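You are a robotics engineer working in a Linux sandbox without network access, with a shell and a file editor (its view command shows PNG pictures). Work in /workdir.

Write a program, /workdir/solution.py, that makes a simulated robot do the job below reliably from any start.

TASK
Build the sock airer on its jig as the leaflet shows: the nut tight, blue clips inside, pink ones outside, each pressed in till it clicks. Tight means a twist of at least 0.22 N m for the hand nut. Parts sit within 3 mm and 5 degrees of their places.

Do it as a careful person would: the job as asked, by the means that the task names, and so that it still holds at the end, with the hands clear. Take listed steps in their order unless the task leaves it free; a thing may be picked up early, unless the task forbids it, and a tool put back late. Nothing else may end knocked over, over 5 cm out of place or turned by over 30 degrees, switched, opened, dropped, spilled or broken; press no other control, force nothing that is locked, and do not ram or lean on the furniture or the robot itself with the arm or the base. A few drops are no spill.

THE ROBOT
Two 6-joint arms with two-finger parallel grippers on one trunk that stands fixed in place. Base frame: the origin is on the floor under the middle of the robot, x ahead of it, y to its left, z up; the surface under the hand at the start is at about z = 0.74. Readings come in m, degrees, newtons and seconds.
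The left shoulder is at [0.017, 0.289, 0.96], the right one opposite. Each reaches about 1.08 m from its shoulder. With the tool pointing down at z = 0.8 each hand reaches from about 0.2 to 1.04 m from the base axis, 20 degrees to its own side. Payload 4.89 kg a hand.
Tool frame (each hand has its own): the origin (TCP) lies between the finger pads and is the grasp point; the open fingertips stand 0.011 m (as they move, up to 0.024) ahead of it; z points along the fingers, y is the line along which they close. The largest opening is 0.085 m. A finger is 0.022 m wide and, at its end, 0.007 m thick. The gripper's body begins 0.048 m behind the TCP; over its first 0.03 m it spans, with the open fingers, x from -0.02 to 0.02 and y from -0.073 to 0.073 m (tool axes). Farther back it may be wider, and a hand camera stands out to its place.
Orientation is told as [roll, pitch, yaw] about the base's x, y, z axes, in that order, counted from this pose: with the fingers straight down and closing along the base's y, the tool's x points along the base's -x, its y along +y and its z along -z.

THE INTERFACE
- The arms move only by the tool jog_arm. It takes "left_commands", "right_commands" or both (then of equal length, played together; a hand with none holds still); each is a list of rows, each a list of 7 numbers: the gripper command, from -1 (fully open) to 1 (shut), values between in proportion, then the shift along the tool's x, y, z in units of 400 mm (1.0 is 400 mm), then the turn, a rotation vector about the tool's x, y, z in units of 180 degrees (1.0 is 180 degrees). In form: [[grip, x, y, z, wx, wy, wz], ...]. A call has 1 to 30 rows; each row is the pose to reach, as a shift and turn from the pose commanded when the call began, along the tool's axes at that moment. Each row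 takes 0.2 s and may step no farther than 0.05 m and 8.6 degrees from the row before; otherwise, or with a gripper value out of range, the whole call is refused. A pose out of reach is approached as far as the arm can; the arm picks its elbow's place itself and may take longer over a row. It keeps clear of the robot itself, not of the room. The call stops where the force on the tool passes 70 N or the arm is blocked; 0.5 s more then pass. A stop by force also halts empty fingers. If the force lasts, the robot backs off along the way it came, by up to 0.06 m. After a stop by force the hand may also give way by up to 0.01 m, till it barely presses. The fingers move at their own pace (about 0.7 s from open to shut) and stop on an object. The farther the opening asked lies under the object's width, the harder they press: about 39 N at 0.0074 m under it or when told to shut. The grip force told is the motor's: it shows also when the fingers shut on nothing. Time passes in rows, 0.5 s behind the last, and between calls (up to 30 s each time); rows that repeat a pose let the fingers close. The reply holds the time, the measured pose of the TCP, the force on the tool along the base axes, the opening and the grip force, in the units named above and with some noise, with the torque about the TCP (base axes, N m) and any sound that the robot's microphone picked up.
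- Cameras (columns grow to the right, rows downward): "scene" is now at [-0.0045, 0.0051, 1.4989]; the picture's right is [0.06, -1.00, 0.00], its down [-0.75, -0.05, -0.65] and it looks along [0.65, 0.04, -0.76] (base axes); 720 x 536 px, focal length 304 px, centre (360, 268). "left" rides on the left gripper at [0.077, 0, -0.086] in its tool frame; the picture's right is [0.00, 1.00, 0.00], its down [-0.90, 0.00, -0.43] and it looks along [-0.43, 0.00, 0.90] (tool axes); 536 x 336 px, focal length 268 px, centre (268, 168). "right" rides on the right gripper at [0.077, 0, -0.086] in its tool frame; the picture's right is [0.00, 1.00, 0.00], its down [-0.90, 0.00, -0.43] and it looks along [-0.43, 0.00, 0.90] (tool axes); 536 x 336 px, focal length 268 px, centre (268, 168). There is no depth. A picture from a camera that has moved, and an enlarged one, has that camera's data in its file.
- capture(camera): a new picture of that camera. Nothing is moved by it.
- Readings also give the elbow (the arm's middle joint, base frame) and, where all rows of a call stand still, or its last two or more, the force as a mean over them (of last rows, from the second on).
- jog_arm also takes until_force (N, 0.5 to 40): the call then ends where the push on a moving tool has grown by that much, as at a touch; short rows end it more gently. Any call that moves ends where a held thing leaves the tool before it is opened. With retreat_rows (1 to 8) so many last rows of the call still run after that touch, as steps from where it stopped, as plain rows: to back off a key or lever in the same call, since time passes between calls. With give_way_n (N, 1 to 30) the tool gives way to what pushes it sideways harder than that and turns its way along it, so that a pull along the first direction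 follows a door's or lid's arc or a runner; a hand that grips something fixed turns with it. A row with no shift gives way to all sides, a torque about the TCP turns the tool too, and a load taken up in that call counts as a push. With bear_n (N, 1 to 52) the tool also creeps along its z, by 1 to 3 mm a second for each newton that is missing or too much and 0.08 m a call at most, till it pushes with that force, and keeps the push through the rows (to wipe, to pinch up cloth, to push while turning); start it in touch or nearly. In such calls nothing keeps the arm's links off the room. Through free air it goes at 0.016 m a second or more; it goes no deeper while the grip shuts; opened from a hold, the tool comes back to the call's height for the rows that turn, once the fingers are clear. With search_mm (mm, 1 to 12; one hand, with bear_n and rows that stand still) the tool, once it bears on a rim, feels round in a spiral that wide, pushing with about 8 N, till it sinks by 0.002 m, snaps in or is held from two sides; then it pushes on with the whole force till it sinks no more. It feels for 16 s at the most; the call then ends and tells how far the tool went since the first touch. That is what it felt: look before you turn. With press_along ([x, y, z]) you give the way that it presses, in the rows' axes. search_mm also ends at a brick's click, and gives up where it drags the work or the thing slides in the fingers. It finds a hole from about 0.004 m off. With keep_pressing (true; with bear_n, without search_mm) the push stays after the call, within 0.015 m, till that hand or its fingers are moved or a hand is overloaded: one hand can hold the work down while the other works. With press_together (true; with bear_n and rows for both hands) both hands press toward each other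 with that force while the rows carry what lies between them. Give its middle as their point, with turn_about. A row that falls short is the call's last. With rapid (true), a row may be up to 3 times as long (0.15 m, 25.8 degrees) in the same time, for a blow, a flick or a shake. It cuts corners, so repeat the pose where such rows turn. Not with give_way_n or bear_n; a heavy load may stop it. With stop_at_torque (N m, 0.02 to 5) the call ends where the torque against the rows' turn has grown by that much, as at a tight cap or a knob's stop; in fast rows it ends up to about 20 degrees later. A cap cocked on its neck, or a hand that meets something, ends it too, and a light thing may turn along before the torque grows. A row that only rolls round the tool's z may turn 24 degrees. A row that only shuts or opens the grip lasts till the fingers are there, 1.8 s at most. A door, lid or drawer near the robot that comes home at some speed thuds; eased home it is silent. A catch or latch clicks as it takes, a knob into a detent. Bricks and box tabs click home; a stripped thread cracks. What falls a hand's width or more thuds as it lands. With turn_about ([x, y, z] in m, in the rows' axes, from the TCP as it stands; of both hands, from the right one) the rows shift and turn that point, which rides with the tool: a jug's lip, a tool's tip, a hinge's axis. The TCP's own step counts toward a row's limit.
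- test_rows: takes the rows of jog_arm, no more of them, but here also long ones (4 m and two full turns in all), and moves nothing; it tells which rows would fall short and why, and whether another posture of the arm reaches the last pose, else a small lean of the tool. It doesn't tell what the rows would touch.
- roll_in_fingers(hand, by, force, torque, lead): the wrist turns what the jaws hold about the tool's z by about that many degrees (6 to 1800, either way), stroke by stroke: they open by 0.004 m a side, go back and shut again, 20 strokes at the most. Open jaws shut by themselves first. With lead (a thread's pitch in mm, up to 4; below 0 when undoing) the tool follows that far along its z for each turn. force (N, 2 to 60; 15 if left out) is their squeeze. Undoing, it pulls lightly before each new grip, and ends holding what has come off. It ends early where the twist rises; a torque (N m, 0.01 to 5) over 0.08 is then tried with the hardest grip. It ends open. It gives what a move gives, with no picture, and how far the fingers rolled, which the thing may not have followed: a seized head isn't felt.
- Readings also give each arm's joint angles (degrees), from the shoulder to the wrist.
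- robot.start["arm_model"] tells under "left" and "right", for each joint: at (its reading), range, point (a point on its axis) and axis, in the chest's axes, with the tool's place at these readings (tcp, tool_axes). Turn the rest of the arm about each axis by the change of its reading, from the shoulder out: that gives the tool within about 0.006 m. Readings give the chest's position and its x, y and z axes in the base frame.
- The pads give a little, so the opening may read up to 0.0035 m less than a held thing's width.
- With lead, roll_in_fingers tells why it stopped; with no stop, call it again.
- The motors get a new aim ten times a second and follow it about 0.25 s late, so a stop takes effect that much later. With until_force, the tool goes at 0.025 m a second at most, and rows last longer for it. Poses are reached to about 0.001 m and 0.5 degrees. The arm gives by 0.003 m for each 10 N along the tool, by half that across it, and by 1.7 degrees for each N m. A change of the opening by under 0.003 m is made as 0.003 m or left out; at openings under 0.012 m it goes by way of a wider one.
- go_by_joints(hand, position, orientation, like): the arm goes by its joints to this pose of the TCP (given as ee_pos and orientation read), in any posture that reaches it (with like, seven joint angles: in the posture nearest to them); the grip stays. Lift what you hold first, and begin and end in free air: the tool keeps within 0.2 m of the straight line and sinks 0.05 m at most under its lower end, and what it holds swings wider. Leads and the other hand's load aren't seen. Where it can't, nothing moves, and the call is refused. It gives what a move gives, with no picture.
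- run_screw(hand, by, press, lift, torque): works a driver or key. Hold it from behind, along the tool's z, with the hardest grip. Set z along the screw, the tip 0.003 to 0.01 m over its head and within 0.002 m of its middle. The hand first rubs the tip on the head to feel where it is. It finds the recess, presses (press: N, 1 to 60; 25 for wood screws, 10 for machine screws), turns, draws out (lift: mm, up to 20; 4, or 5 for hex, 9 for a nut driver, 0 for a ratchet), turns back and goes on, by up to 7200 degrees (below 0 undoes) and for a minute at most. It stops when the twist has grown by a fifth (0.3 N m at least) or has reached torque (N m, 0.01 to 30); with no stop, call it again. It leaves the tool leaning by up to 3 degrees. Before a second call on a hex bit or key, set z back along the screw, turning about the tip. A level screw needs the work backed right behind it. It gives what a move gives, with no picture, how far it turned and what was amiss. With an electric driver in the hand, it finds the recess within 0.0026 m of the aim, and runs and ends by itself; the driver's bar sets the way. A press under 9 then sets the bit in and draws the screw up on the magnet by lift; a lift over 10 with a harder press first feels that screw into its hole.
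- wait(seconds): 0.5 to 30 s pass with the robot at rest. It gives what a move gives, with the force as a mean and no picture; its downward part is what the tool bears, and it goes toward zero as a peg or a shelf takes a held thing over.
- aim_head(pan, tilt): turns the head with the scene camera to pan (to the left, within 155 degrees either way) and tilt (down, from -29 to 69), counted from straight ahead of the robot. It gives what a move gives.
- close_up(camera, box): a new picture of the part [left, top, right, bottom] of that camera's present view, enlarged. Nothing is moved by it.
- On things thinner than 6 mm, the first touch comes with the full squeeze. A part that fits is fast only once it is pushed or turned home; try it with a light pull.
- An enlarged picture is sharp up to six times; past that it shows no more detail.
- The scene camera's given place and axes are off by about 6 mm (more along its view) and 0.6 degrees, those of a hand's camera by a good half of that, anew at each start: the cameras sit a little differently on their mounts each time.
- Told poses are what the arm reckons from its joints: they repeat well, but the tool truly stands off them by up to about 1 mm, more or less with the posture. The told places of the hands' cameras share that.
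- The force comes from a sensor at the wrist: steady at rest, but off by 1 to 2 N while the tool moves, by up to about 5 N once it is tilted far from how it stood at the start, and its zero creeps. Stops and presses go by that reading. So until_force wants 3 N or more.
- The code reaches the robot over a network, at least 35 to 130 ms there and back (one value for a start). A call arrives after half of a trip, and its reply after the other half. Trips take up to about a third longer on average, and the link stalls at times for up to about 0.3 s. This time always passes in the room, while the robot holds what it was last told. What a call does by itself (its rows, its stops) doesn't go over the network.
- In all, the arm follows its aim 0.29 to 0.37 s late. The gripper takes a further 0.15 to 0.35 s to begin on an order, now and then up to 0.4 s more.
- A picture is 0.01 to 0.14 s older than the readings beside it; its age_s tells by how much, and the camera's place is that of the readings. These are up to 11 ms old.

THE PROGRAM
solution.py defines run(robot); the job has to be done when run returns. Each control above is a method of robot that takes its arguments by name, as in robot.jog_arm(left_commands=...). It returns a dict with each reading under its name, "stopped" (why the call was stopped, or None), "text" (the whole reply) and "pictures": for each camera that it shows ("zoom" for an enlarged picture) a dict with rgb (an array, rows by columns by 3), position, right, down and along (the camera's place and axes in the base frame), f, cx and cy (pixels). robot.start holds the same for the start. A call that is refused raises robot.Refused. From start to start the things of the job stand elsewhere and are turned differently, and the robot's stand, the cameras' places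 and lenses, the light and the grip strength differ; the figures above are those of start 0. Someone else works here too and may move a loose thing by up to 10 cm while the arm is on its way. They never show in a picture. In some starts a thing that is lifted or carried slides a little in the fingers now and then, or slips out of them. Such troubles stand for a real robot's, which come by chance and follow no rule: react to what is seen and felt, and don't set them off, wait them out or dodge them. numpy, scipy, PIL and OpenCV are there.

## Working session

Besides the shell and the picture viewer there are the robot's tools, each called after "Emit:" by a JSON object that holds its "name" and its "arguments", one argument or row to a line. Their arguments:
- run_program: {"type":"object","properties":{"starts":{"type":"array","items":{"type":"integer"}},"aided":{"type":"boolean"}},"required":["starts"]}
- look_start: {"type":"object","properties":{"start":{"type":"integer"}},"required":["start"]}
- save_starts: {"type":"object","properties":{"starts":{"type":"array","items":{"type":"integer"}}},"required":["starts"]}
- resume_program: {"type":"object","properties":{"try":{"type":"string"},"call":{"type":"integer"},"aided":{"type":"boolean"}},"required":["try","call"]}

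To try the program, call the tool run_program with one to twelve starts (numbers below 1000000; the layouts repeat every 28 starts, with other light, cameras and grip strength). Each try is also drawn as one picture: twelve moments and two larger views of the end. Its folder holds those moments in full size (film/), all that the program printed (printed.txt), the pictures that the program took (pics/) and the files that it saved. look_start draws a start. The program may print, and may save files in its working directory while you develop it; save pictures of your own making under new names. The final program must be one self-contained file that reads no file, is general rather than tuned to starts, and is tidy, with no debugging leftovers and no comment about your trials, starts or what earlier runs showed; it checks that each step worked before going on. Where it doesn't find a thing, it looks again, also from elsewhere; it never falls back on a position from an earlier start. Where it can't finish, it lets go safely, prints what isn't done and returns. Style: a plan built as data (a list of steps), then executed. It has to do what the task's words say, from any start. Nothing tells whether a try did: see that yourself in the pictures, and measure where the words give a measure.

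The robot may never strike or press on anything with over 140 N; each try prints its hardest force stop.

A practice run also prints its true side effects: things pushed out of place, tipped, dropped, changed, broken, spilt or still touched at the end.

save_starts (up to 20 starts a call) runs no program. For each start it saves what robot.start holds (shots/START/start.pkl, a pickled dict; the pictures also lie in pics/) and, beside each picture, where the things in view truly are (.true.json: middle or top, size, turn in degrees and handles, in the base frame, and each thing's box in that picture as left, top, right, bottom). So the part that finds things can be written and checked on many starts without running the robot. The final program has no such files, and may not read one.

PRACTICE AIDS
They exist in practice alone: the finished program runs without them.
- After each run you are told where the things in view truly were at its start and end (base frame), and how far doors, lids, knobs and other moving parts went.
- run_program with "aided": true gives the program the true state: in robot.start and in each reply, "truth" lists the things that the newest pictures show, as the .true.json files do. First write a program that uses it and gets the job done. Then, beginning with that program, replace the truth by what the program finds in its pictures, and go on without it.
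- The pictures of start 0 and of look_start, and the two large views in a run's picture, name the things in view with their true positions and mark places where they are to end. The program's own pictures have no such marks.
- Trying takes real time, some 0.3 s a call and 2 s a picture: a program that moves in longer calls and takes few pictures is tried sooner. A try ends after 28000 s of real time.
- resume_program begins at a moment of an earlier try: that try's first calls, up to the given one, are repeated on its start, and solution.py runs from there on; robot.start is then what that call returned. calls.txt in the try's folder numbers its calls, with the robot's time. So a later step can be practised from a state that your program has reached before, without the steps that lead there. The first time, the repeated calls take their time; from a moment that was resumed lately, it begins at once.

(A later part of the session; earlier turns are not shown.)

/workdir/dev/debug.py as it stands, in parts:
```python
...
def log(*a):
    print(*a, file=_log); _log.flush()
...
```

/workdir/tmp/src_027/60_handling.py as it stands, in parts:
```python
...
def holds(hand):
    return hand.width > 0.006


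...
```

```bash
cd /workdir && grep -n '^CHOOSE\|^TROUBLE\|^MAKE_OUT\|TRUTH\|^PICK\|^DRAG\|^EXAMINE\|^CHECKPOINT' runs/027_start23/log.txt | awk -F: '$1>0' | sed -n '/fit blue clip 1/,$p' | cut -c1-215 | sed 's/ rolls.*spare [0-9.]* [0-9.]*//' | tail -32
```

```text
508:CHOOSE_GRASP -> None
509:CHOOSE_GRASP -> cost 1 right blue clip at [730.6 -224.0 809.7 | 0.00 -0.00 159.82] tool [730.6 -224.0 813.2 | -0.00 0.00 -20.18] hold [-0.0 0.0 3.5 | 0.00 -0.00 180.00]
517:PICK -> [0.5 0.0 4.2 | 0.00 -0.00 180.00] key [ 0.5  0.  67.2]
522:TROUBLE practice drop
523:   TRUTH sock clip [0.803, -0.207, 0.746] -90.0 tilt 91 [0.739, 0.753]
524:   TRUTH sock clip [0.783, -0.249, 0.779] -8.0 tilt 20 [0.746, 0.813]
525:CHECKPOINT 337 fit blue clip 1
530:EXAMINE blue [ 793.46 -207.74  747.7 ]
537:MAKE_OUT clip 201 [790.8 -208.4 752.5 | -71.46 -66.53 -7.72] -> [784.6 -209.1 737.2 | -136.66 16.87 80.12] seen 0.39
543:   TRUTH sock clip [0.803, -0.207, 0.746] -90.0 tilt 91 [0.739, 0.753]
544:EXAMINE blue [ 825.36 -207.94  747.7 ]
551:MAKE_OUT clip 410 [804.8 -207.8 750.5 | 108.72 -1.96 0.06] -> [834.3 -207.8 746.2 | 90.48 -0.75 89.98] seen 0.89
557:   TRUTH sock clip [0.803, -0.207, 0.746] -90.0 tilt 91 [0.739, 0.753]
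558:CHOOSE_GRASP -> cost 70 right blue clip at [834.3 -207.8 746.2 | 90.48 -0.75 89.98] tool [836.7 -208.1 768.8 | 0.80 18.48 0.23] hold [-4.9 0.0 22.3 | -72.00 0.00 -90.00] STAGED [44
566:PICK -> [-5.2 0.0 22.4 | -72.00 0.00 -90.00] key [54.75 -0.   41.83]
576:CHOOSE_GRASP -> cost 10 right blue clip at [440.6 80.2 745.7 | 90.00 0.00 90.03] tool [429.1 80.2 766.2 | 0.00 -0.00 -179.97] hold [11.5 -0.0 20.5 | -90.00 0.00 90.00] STAGED [440
584:PICK -> [10.5 -0.0 20.7 | -90.00 0.00 90.00] key [-52.53   0.    20.7 ]
594:CHOOSE_GRASP -> cost 10 right blue clip at [438.3 79.9 745.7 | 90.00 0.00 90.29] tool [426.8 79.8 766.2 | 0.00 -0.00 -179.71] hold [11.5 -0.0 20.5 | -90.00 0.00 90.00] STAGED [440
602:PICK -> [11.7 -0.0 20.5 | -90.00 0.00 90.00] key [-51.33   0.    20.52]
612:CHOOSE_GRASP -> cost 10 right blue clip at [438.8 79.8 745.7 | 90.00 0.00 90.03] tool [427.3 79.8 766.2 | 0.00 -0.00 -179.97] hold [11.5 -0.0 20.5 | -90.00 0.00 90.00] STAGED [440
620:PICK -> [11.6 -0.0 20.9 | -90.00 0.00 90.00] key [-51.4   0.   20.9]
630:CHOOSE_GRASP -> cost 10 right blue clip at [438.1 80.1 745.7 | 90.00 0.00 89.83] tool [426.6 80.2 766.2 | 0.00 -0.00 179.83] hold [11.5 -0.0 20.5 | -90.00 0.00 90.00] STAGED [480.
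638:PICK -> [10.9 -0.0 20.5 | -90.00 0.00 90.00] key [-52.09   0.    20.5 ]
648:CHOOSE_GRASP -> cost 10 right blue clip at [479.1 119.9 745.7 | 90.00 -0.00 89.97] tool [467.6 119.9 766.2 | -0.00 -0.00 179.97] hold [11.5 -0.0 20.5 | -90.00 0.00 90.00] STAGED [
656:PICK -> [11.4 -0.0 20.7 | -90.00 0.00 90.00] key [-51.62   0.    20.7 ]
666:CHOOSE_GRASP -> cost 10 right blue clip at [478.4 119.4 745.7 | 90.00 0.00 89.96] tool [466.9 119.4 766.2 | 0.00 -0.00 179.96] hold [11.5 -0.0 20.5 | -90.00 0.00 90.00] STAGED [48
674:PICK -> [11.1 -0.0 20.5 | -90.00 0.00 90.00] key [-51.94   0.    20.46]
684:CHOOSE_GRASP -> cost 10 right blue clip at [478.3 119.9 745.7 | 90.00 -0.00 89.39] tool [466.8 120.0 766.2 | -0.00 -0.00 179.39] hold [11.5 -0.0 20.5 | -90.00 0.00 90.00] STAGED [
692:PICK -> [11.4 -0.0 19.8 | -90.00 0.00 90.00] key [-51.59   0.    19.78]
702:TROUBLE no hand can take the blue clip to its place
703:   TRUTH sock clip [0.448, 0.12, 0.746] -90.0 tilt 91 [0.739, 0.753]
704:   TRUTH sock clip [0.783, -0.249, 0.779] -7.0 tilt 20 [0.746, 0.813]
```

```bash
cd /workdir && for s in 27 12; do grep -n '^CHOOSE\|^TROUBLE\|^MAKE_OUT\|TRUTH\|^PICK\|^DRAG\|^EXAMINE\|^CHECKPOINT' runs/027_start$s/log.txt | cut -c1-150 | grep 'MAKE_OUT\|CHECKPOINT' | tail -8; done; ls runs/027_start12 runs/027_start12/film
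```

```text
461:MAKE_OUT clip 586 [656.3 -164.9 832.3 | -99.05 -4.83 84.68] -> [658.6 -136.7 835.6 | -76.77 -55.39 -16.00] seen 0.93
491:CHECKPOINT 306 fit blue clip 3
515:CHECKPOINT 323 fit blue clip 4
539:CHECKPOINT 340 fit blue clip 5
575:CHECKPOINT 362 fit blue clip 6
582:CHECKPOINT 364 fit blue clip 6
589:CHECKPOINT 366 fit blue clip 6
596:CHECKPOINT 368 fit blue clip 6
788:CHECKPOINT 531 fit pink clip 5
801:MAKE_OUT clip 428 [732.8 -228.3 766.1 | 84.72 6.25 46.65] -> [752.9 -207.4 760.6 | 175.85 83.83 -137.91] seen 0.84
871:CHECKPOINT 590 fit pink clip 5
884:MAKE_OUT clip 466 [699.7 -115.3 753.9 | 108.50 -7.39 -12.79] -> [676.8 -110.6 746.2 | 90.46 1.31 -92.96] seen 0.99
915:CHECKPOINT 620 fit pink clip 6
922:CHECKPOINT 622 fit pink clip 6
929:CHECKPOINT 624 fit pink clip 6
936:CHECKPOINT 626 fit pink clip 6
runs/027_start12:
calls.txt
checkpoints.pkl
film
film.png
fits.pkl
log.txt
pics
printed.txt
solution.py

runs/027_start12/film:
00_0s.png
01_38s.png
02_97s.png
03_129s.png
04_216s.png
05_316s.png
06_509s.png
07_810s.png
08_1001s.png
09_1170s.png
10_1447s.png
11_1547s.png
```

```bash
cd /workdir
python - <<'EOF'
import pickle,glob,numpy as np
np.set_printoptions(suppress=True,precision=3)
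s=pickle.load(open(sorted(glob.glob('shots/*/start.pkl'))[0],'rb'))
for k in('left','right'): print(s['arm_model'][k]['range'], s['arm_model'][k]['at'])
EOF
sed -n 880,892p runs/027_start12/log.txt | cut -c1-150; sed -n 461,467p runs/027_start27/log.txt | cut -c1-150; cat dev/showm.py
```

```text
[[-170.0, 170.0], [-95.0, 112.0], [0.0, 0.0], [2.0, 164.0], [-66.0, 273.0], [-170.0, 170.0], [-175.0, 175.0]] [18.04, 8.95, 0.0, 86.13, 95.01, 89.95, 18.01]
[[-170.0, 170.0], [-95.0, 112.0], [0.0, 0.0], [2.0, 164.0], [-66.0, 273.0], [-170.0, 170.0], [-175.0, 175.0]] [-6.81, 10.43, 0.0, 93.67, 104.16, 90.03, -6.8]
    t1408.1 r 9  [0.7167, -0.201, 0.8949] [26.6, -24.0, 38.9] F [0.5, 0.5, 0.7] w 0.0853 0.1 
    t1410.4 r 5  [0.7202, -0.1252, 0.918] [6.8, -7.0, 61.3] F [0.2, -0.9, 0.5] w 0.0853 0.1 
    t1412.7 r 5  [0.6535, -0.0808, 0.9086] [-19.7, -2.4, 68.8] F [0.0, -0.7, 0.7] w 0.0853 0.0 
CARVE -> 466
MAKE_OUT clip 466 [699.7 -115.3 753.9 | 108.50 -7.39 -12.79] -> [676.8 -110.6 746.2 | 90.46 1.31 -92.96] seen 0.99
  fit 218 clip pink [676.8 -110.6 746.2 | 90.46 1.31 -92.96] seen 0.99 of 114 f 468
  fit 219 clip pink [676.8 -110.6 746.2 | 90.46 1.31 -92.96] seen 0.99 of 128 f 478
  fit 220 clip pink [676.8 -110.6 746.2 | 90.46 1.31 -92.96] seen 0.99 of 128 f 513
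  fit 221 clip pink [676.8 -110.6 746.2 | 90.46 1.31 -92.96] seen 0.99 of 109 f 472
  fit 222 clip pink [676.8 -110.6 746.2 | 90.46 1.31 -92.96] seen 0.99 of 118 f 458
   TRUTH sock clip [0.709, -0.112, 0.746] -93.0 tilt 91 [0.739, 0.753]
CHOOSE_GRASP -> None
CHOOSE_GRASP -> cost 3 right pink clip at [671.1 -339.8 809.4 | -0.00 -0.00 3.15] tool [671.1 -339.8 812.9 | -0.00 -0.00 3.15] hold [-0.0 0.0 3.5 | 0.
MAKE_OUT clip 586 [656.3 -164.9 832.3 | -99.05 -4.83 84.68] -> [658.6 -136.7 835.6 | -76.77 -55.39 -16.00] seen 0.93
  fit 141 clip blue [658.6 -136.7 835.6 | -76.77 -55.39 -16.00] seen 0.93 of 142 f 454
  fit 142 clip blue [658.6 -136.7 835.6 | -76.77 -55.39 -16.00] seen 0.93 of 142 f 437
  fit 143 clip blue [658.6 -136.7 835.6 | -76.77 -55.39 -16.00] seen 0.93 of 128 f 432
  fit 144 clip blue [658.6 -136.7 835.6 | -76.77 -55.39 -16.00] seen 0.93 of 138 f 462
  fit 145 clip blue [658.6 -136.7 835.6 | -76.77 -55.39 -16.00] seen 0.93 of 131 f 549
   TRUTH sock clip [0.656, -0.168, 0.831] -13.0 tilt 84 [0.816, 0.847]
import sys
exec(open('/workdir/dev/lib.py').read())
# showm.py scale cols run:n,n,... run:n...
sc=float(sys.argv[1]); cols=int(sys.argv[2]); ims=[]
for a in sys.argv[3:]:
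    run,ns=a.split(':'); F=load_fits(run.replace('s','_start'))
    for n in ns.split(','):
        f=F[int(n.rstrip('r'))]; s=SHAPES[f['shape']]
        im=draw(view_of(f),[] if n.endswith('r') else [(s,f['T'],(255,0,255)),(s,f['R'],(0,0,255))],sc); cv2.putText(im,'%s %s %.2f'%(run,n,f['seen']),(4,16),0,0.6,(0,0,255),2); ims.append(im)
while len(ims)%cols: ims.append(ims[0]*0)
cv2.imwrite('/workdir/tmp/a.png',np.vstack([np.hstack(ims[k:k+cols]) for k in range(0,len(ims),cols)]))
```

```bash
cd /workdir && python dev/showm.py 0.9 3 027s12:218r,219r,220r 027s27:141r,142r,143r
```

```text
(no output)
```

View /workdir/tmp/a.png

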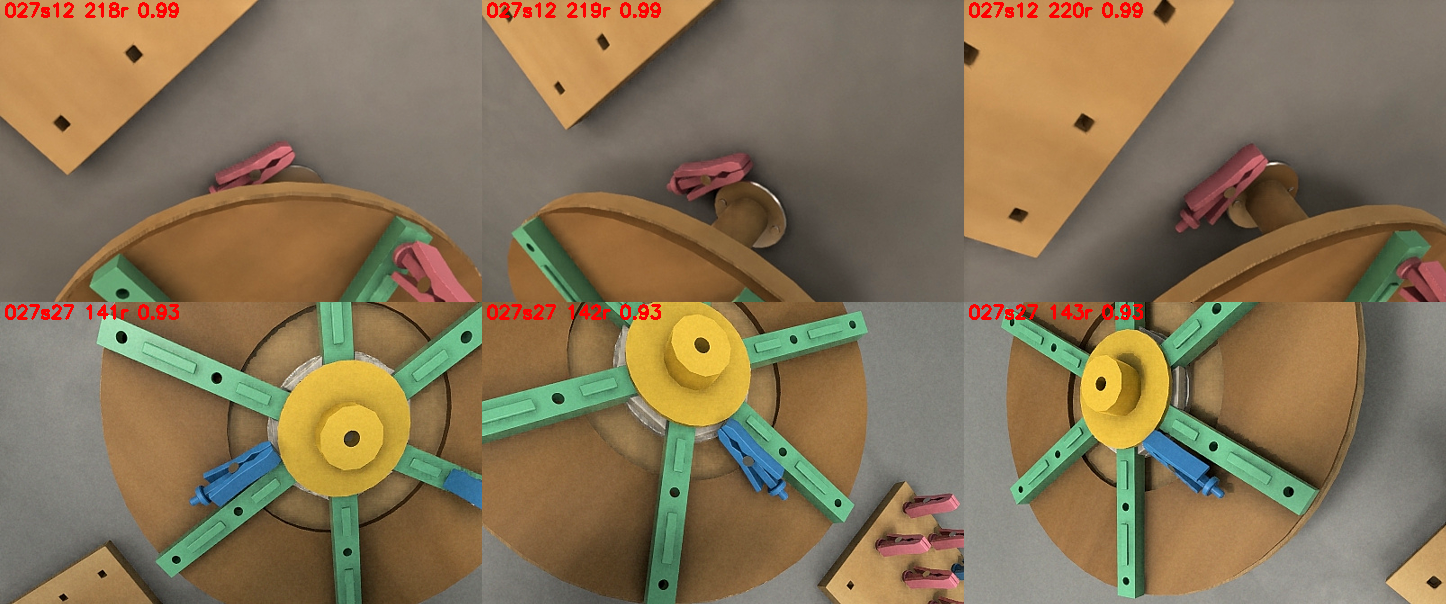

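```bash
cd /workdir && python - <<'EOF'
import re,glob,numpy as np
nums=lambda s:[float(x) for x in re.findall(r'-?\d+\.?\d*',s)]
tot=0
for d in sorted(glob.glob('runs/02[67]_*')):
    on=False; step=''
    for l in open(d+'/log.txt'):
        if l.startswith('CHECKPOINT'): step=l.strip()[11:]
        if l.startswith('CHOOSE_GRASP -> cost'):
            on='clip' in l and 'STAGED' not in l; tot+=on
        if not on: continue
        if l.startswith('PICK -> ['): pk=nums(l)[:6]
        if l.startswith('MEASURE_HOLD'): m=nums(l)[:6]
        if l.startswith('LINE_UP'): e=nums(l)[-3:]
        if 'search_mm' in l:
            print(d[5:],step,pk[::2],m[::2],e[:2],np.round(np.array(nums(l.split('first touch')[1])[:3])*1000,1) if 'first touch' in l else '', 'sank' if 'it sank' in l else '')
print(tot)
EOF
```

```text
026_start16 329 fit pink clip 2 [-1.0, 2.7, 0.0] [-0.9, 2.8, 0.1] [-0.34, -0.27] [ 0.  -0.1 -5.7] sank
026_start19 219 fit blue clip 2 [0.0, 4.0, -0.0] [-0.2, 3.8, 0.12] [0.15, -0.24] [-0.8  4.2 -0.4] 
026_start19 219 fit blue clip 2 [0.0, 4.0, -0.0] [-0.3, 3.2, 0.08] [-0.04, 0.35] [ 0.4  0.8 -6.4] sank
026_start19 244 fit blue clip 3 [0.4, 3.4, 0.0] [0.1, 3.3, -0.18] [0.26, 0.08] [-3.1 -1.8 -0.4] 
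026_start19 244 fit blue clip 3 [0.4, 3.4, 0.0] [0.1, 3.3, -0.19] [0.3, -0.13] [ 2.2 -2.2 -6.4] sank
026_start22 381 fit pink clip 4 [-0.7, 2.5, 0.0] [-0.8, 2.5, -0.07] [-0.27, 0.14] [-2.5 -1.9 -0.3] 
026_start4 256 fit blue clip 4 [-0.5, 2.5, 0.0] [-0.5, 2.3, 0.02] [-0.26, 0.07] [-5.5 -3.4  0. ] 
026_start7 289 fit blue clip 1 [-2.5, 6.2, -12.0] [-2.5, 5.9, -12.12] [-0.32, 0.2] [-3.3 -1.9  0.7] sank
026_start7 376 fit blue clip 6 [-3.6, 7.1, 18.0] [-3.3, 7.4, 18.11] [-0.06, 0.09] [-1.2  0.1 -7.8] sank
026_start7 408 fit blue clip 6 [-1.2, 5.4, 6.0] [-1.3, 7.4, 17.93] [-0.03, -0.03] [ 5.2 -2.3 -0.2] 
026_start7 408 fit blue clip 6 [-1.2, 5.4, 6.0] [-1.4, 7.4, 17.92] [-0.32, -0.28] [-2.4 -5.7 -0.6] 
026_start7 408 fit blue clip 6 [-1.2, 5.4, 6.0] [-1.2, 4.0, 4.78] [-0.18, -0.1] [-2.9  3.2 -8. ] sank
026_start7 443 fit blue clip 6 [-2.2, 4.0, 6.0] [-2.1, 3.9, 6.12] [0.03, -0.14] [-2.4 -0.7 -7.9] sank
027_start27 340 fit blue clip 5 [0.3, 3.3, -0.0] [0.1, 2.8, 0.03] [-0.02, 0.01] [-5.6 -1.1 -0.5] 
027_start27 340 fit blue clip 5 [0.3, 3.3, -0.0] [0.1, 2.8, 0.06] [0.18, -0.27] [ 0.8 -1.5 -6.4] sank
027_start4 674 fit blue clip 6 [-0.2, 2.8, -0.0] [-0.2, 2.7, -0.02] [0.06, 0.15] [ 0.  -2.7  0.3] sank
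227
```

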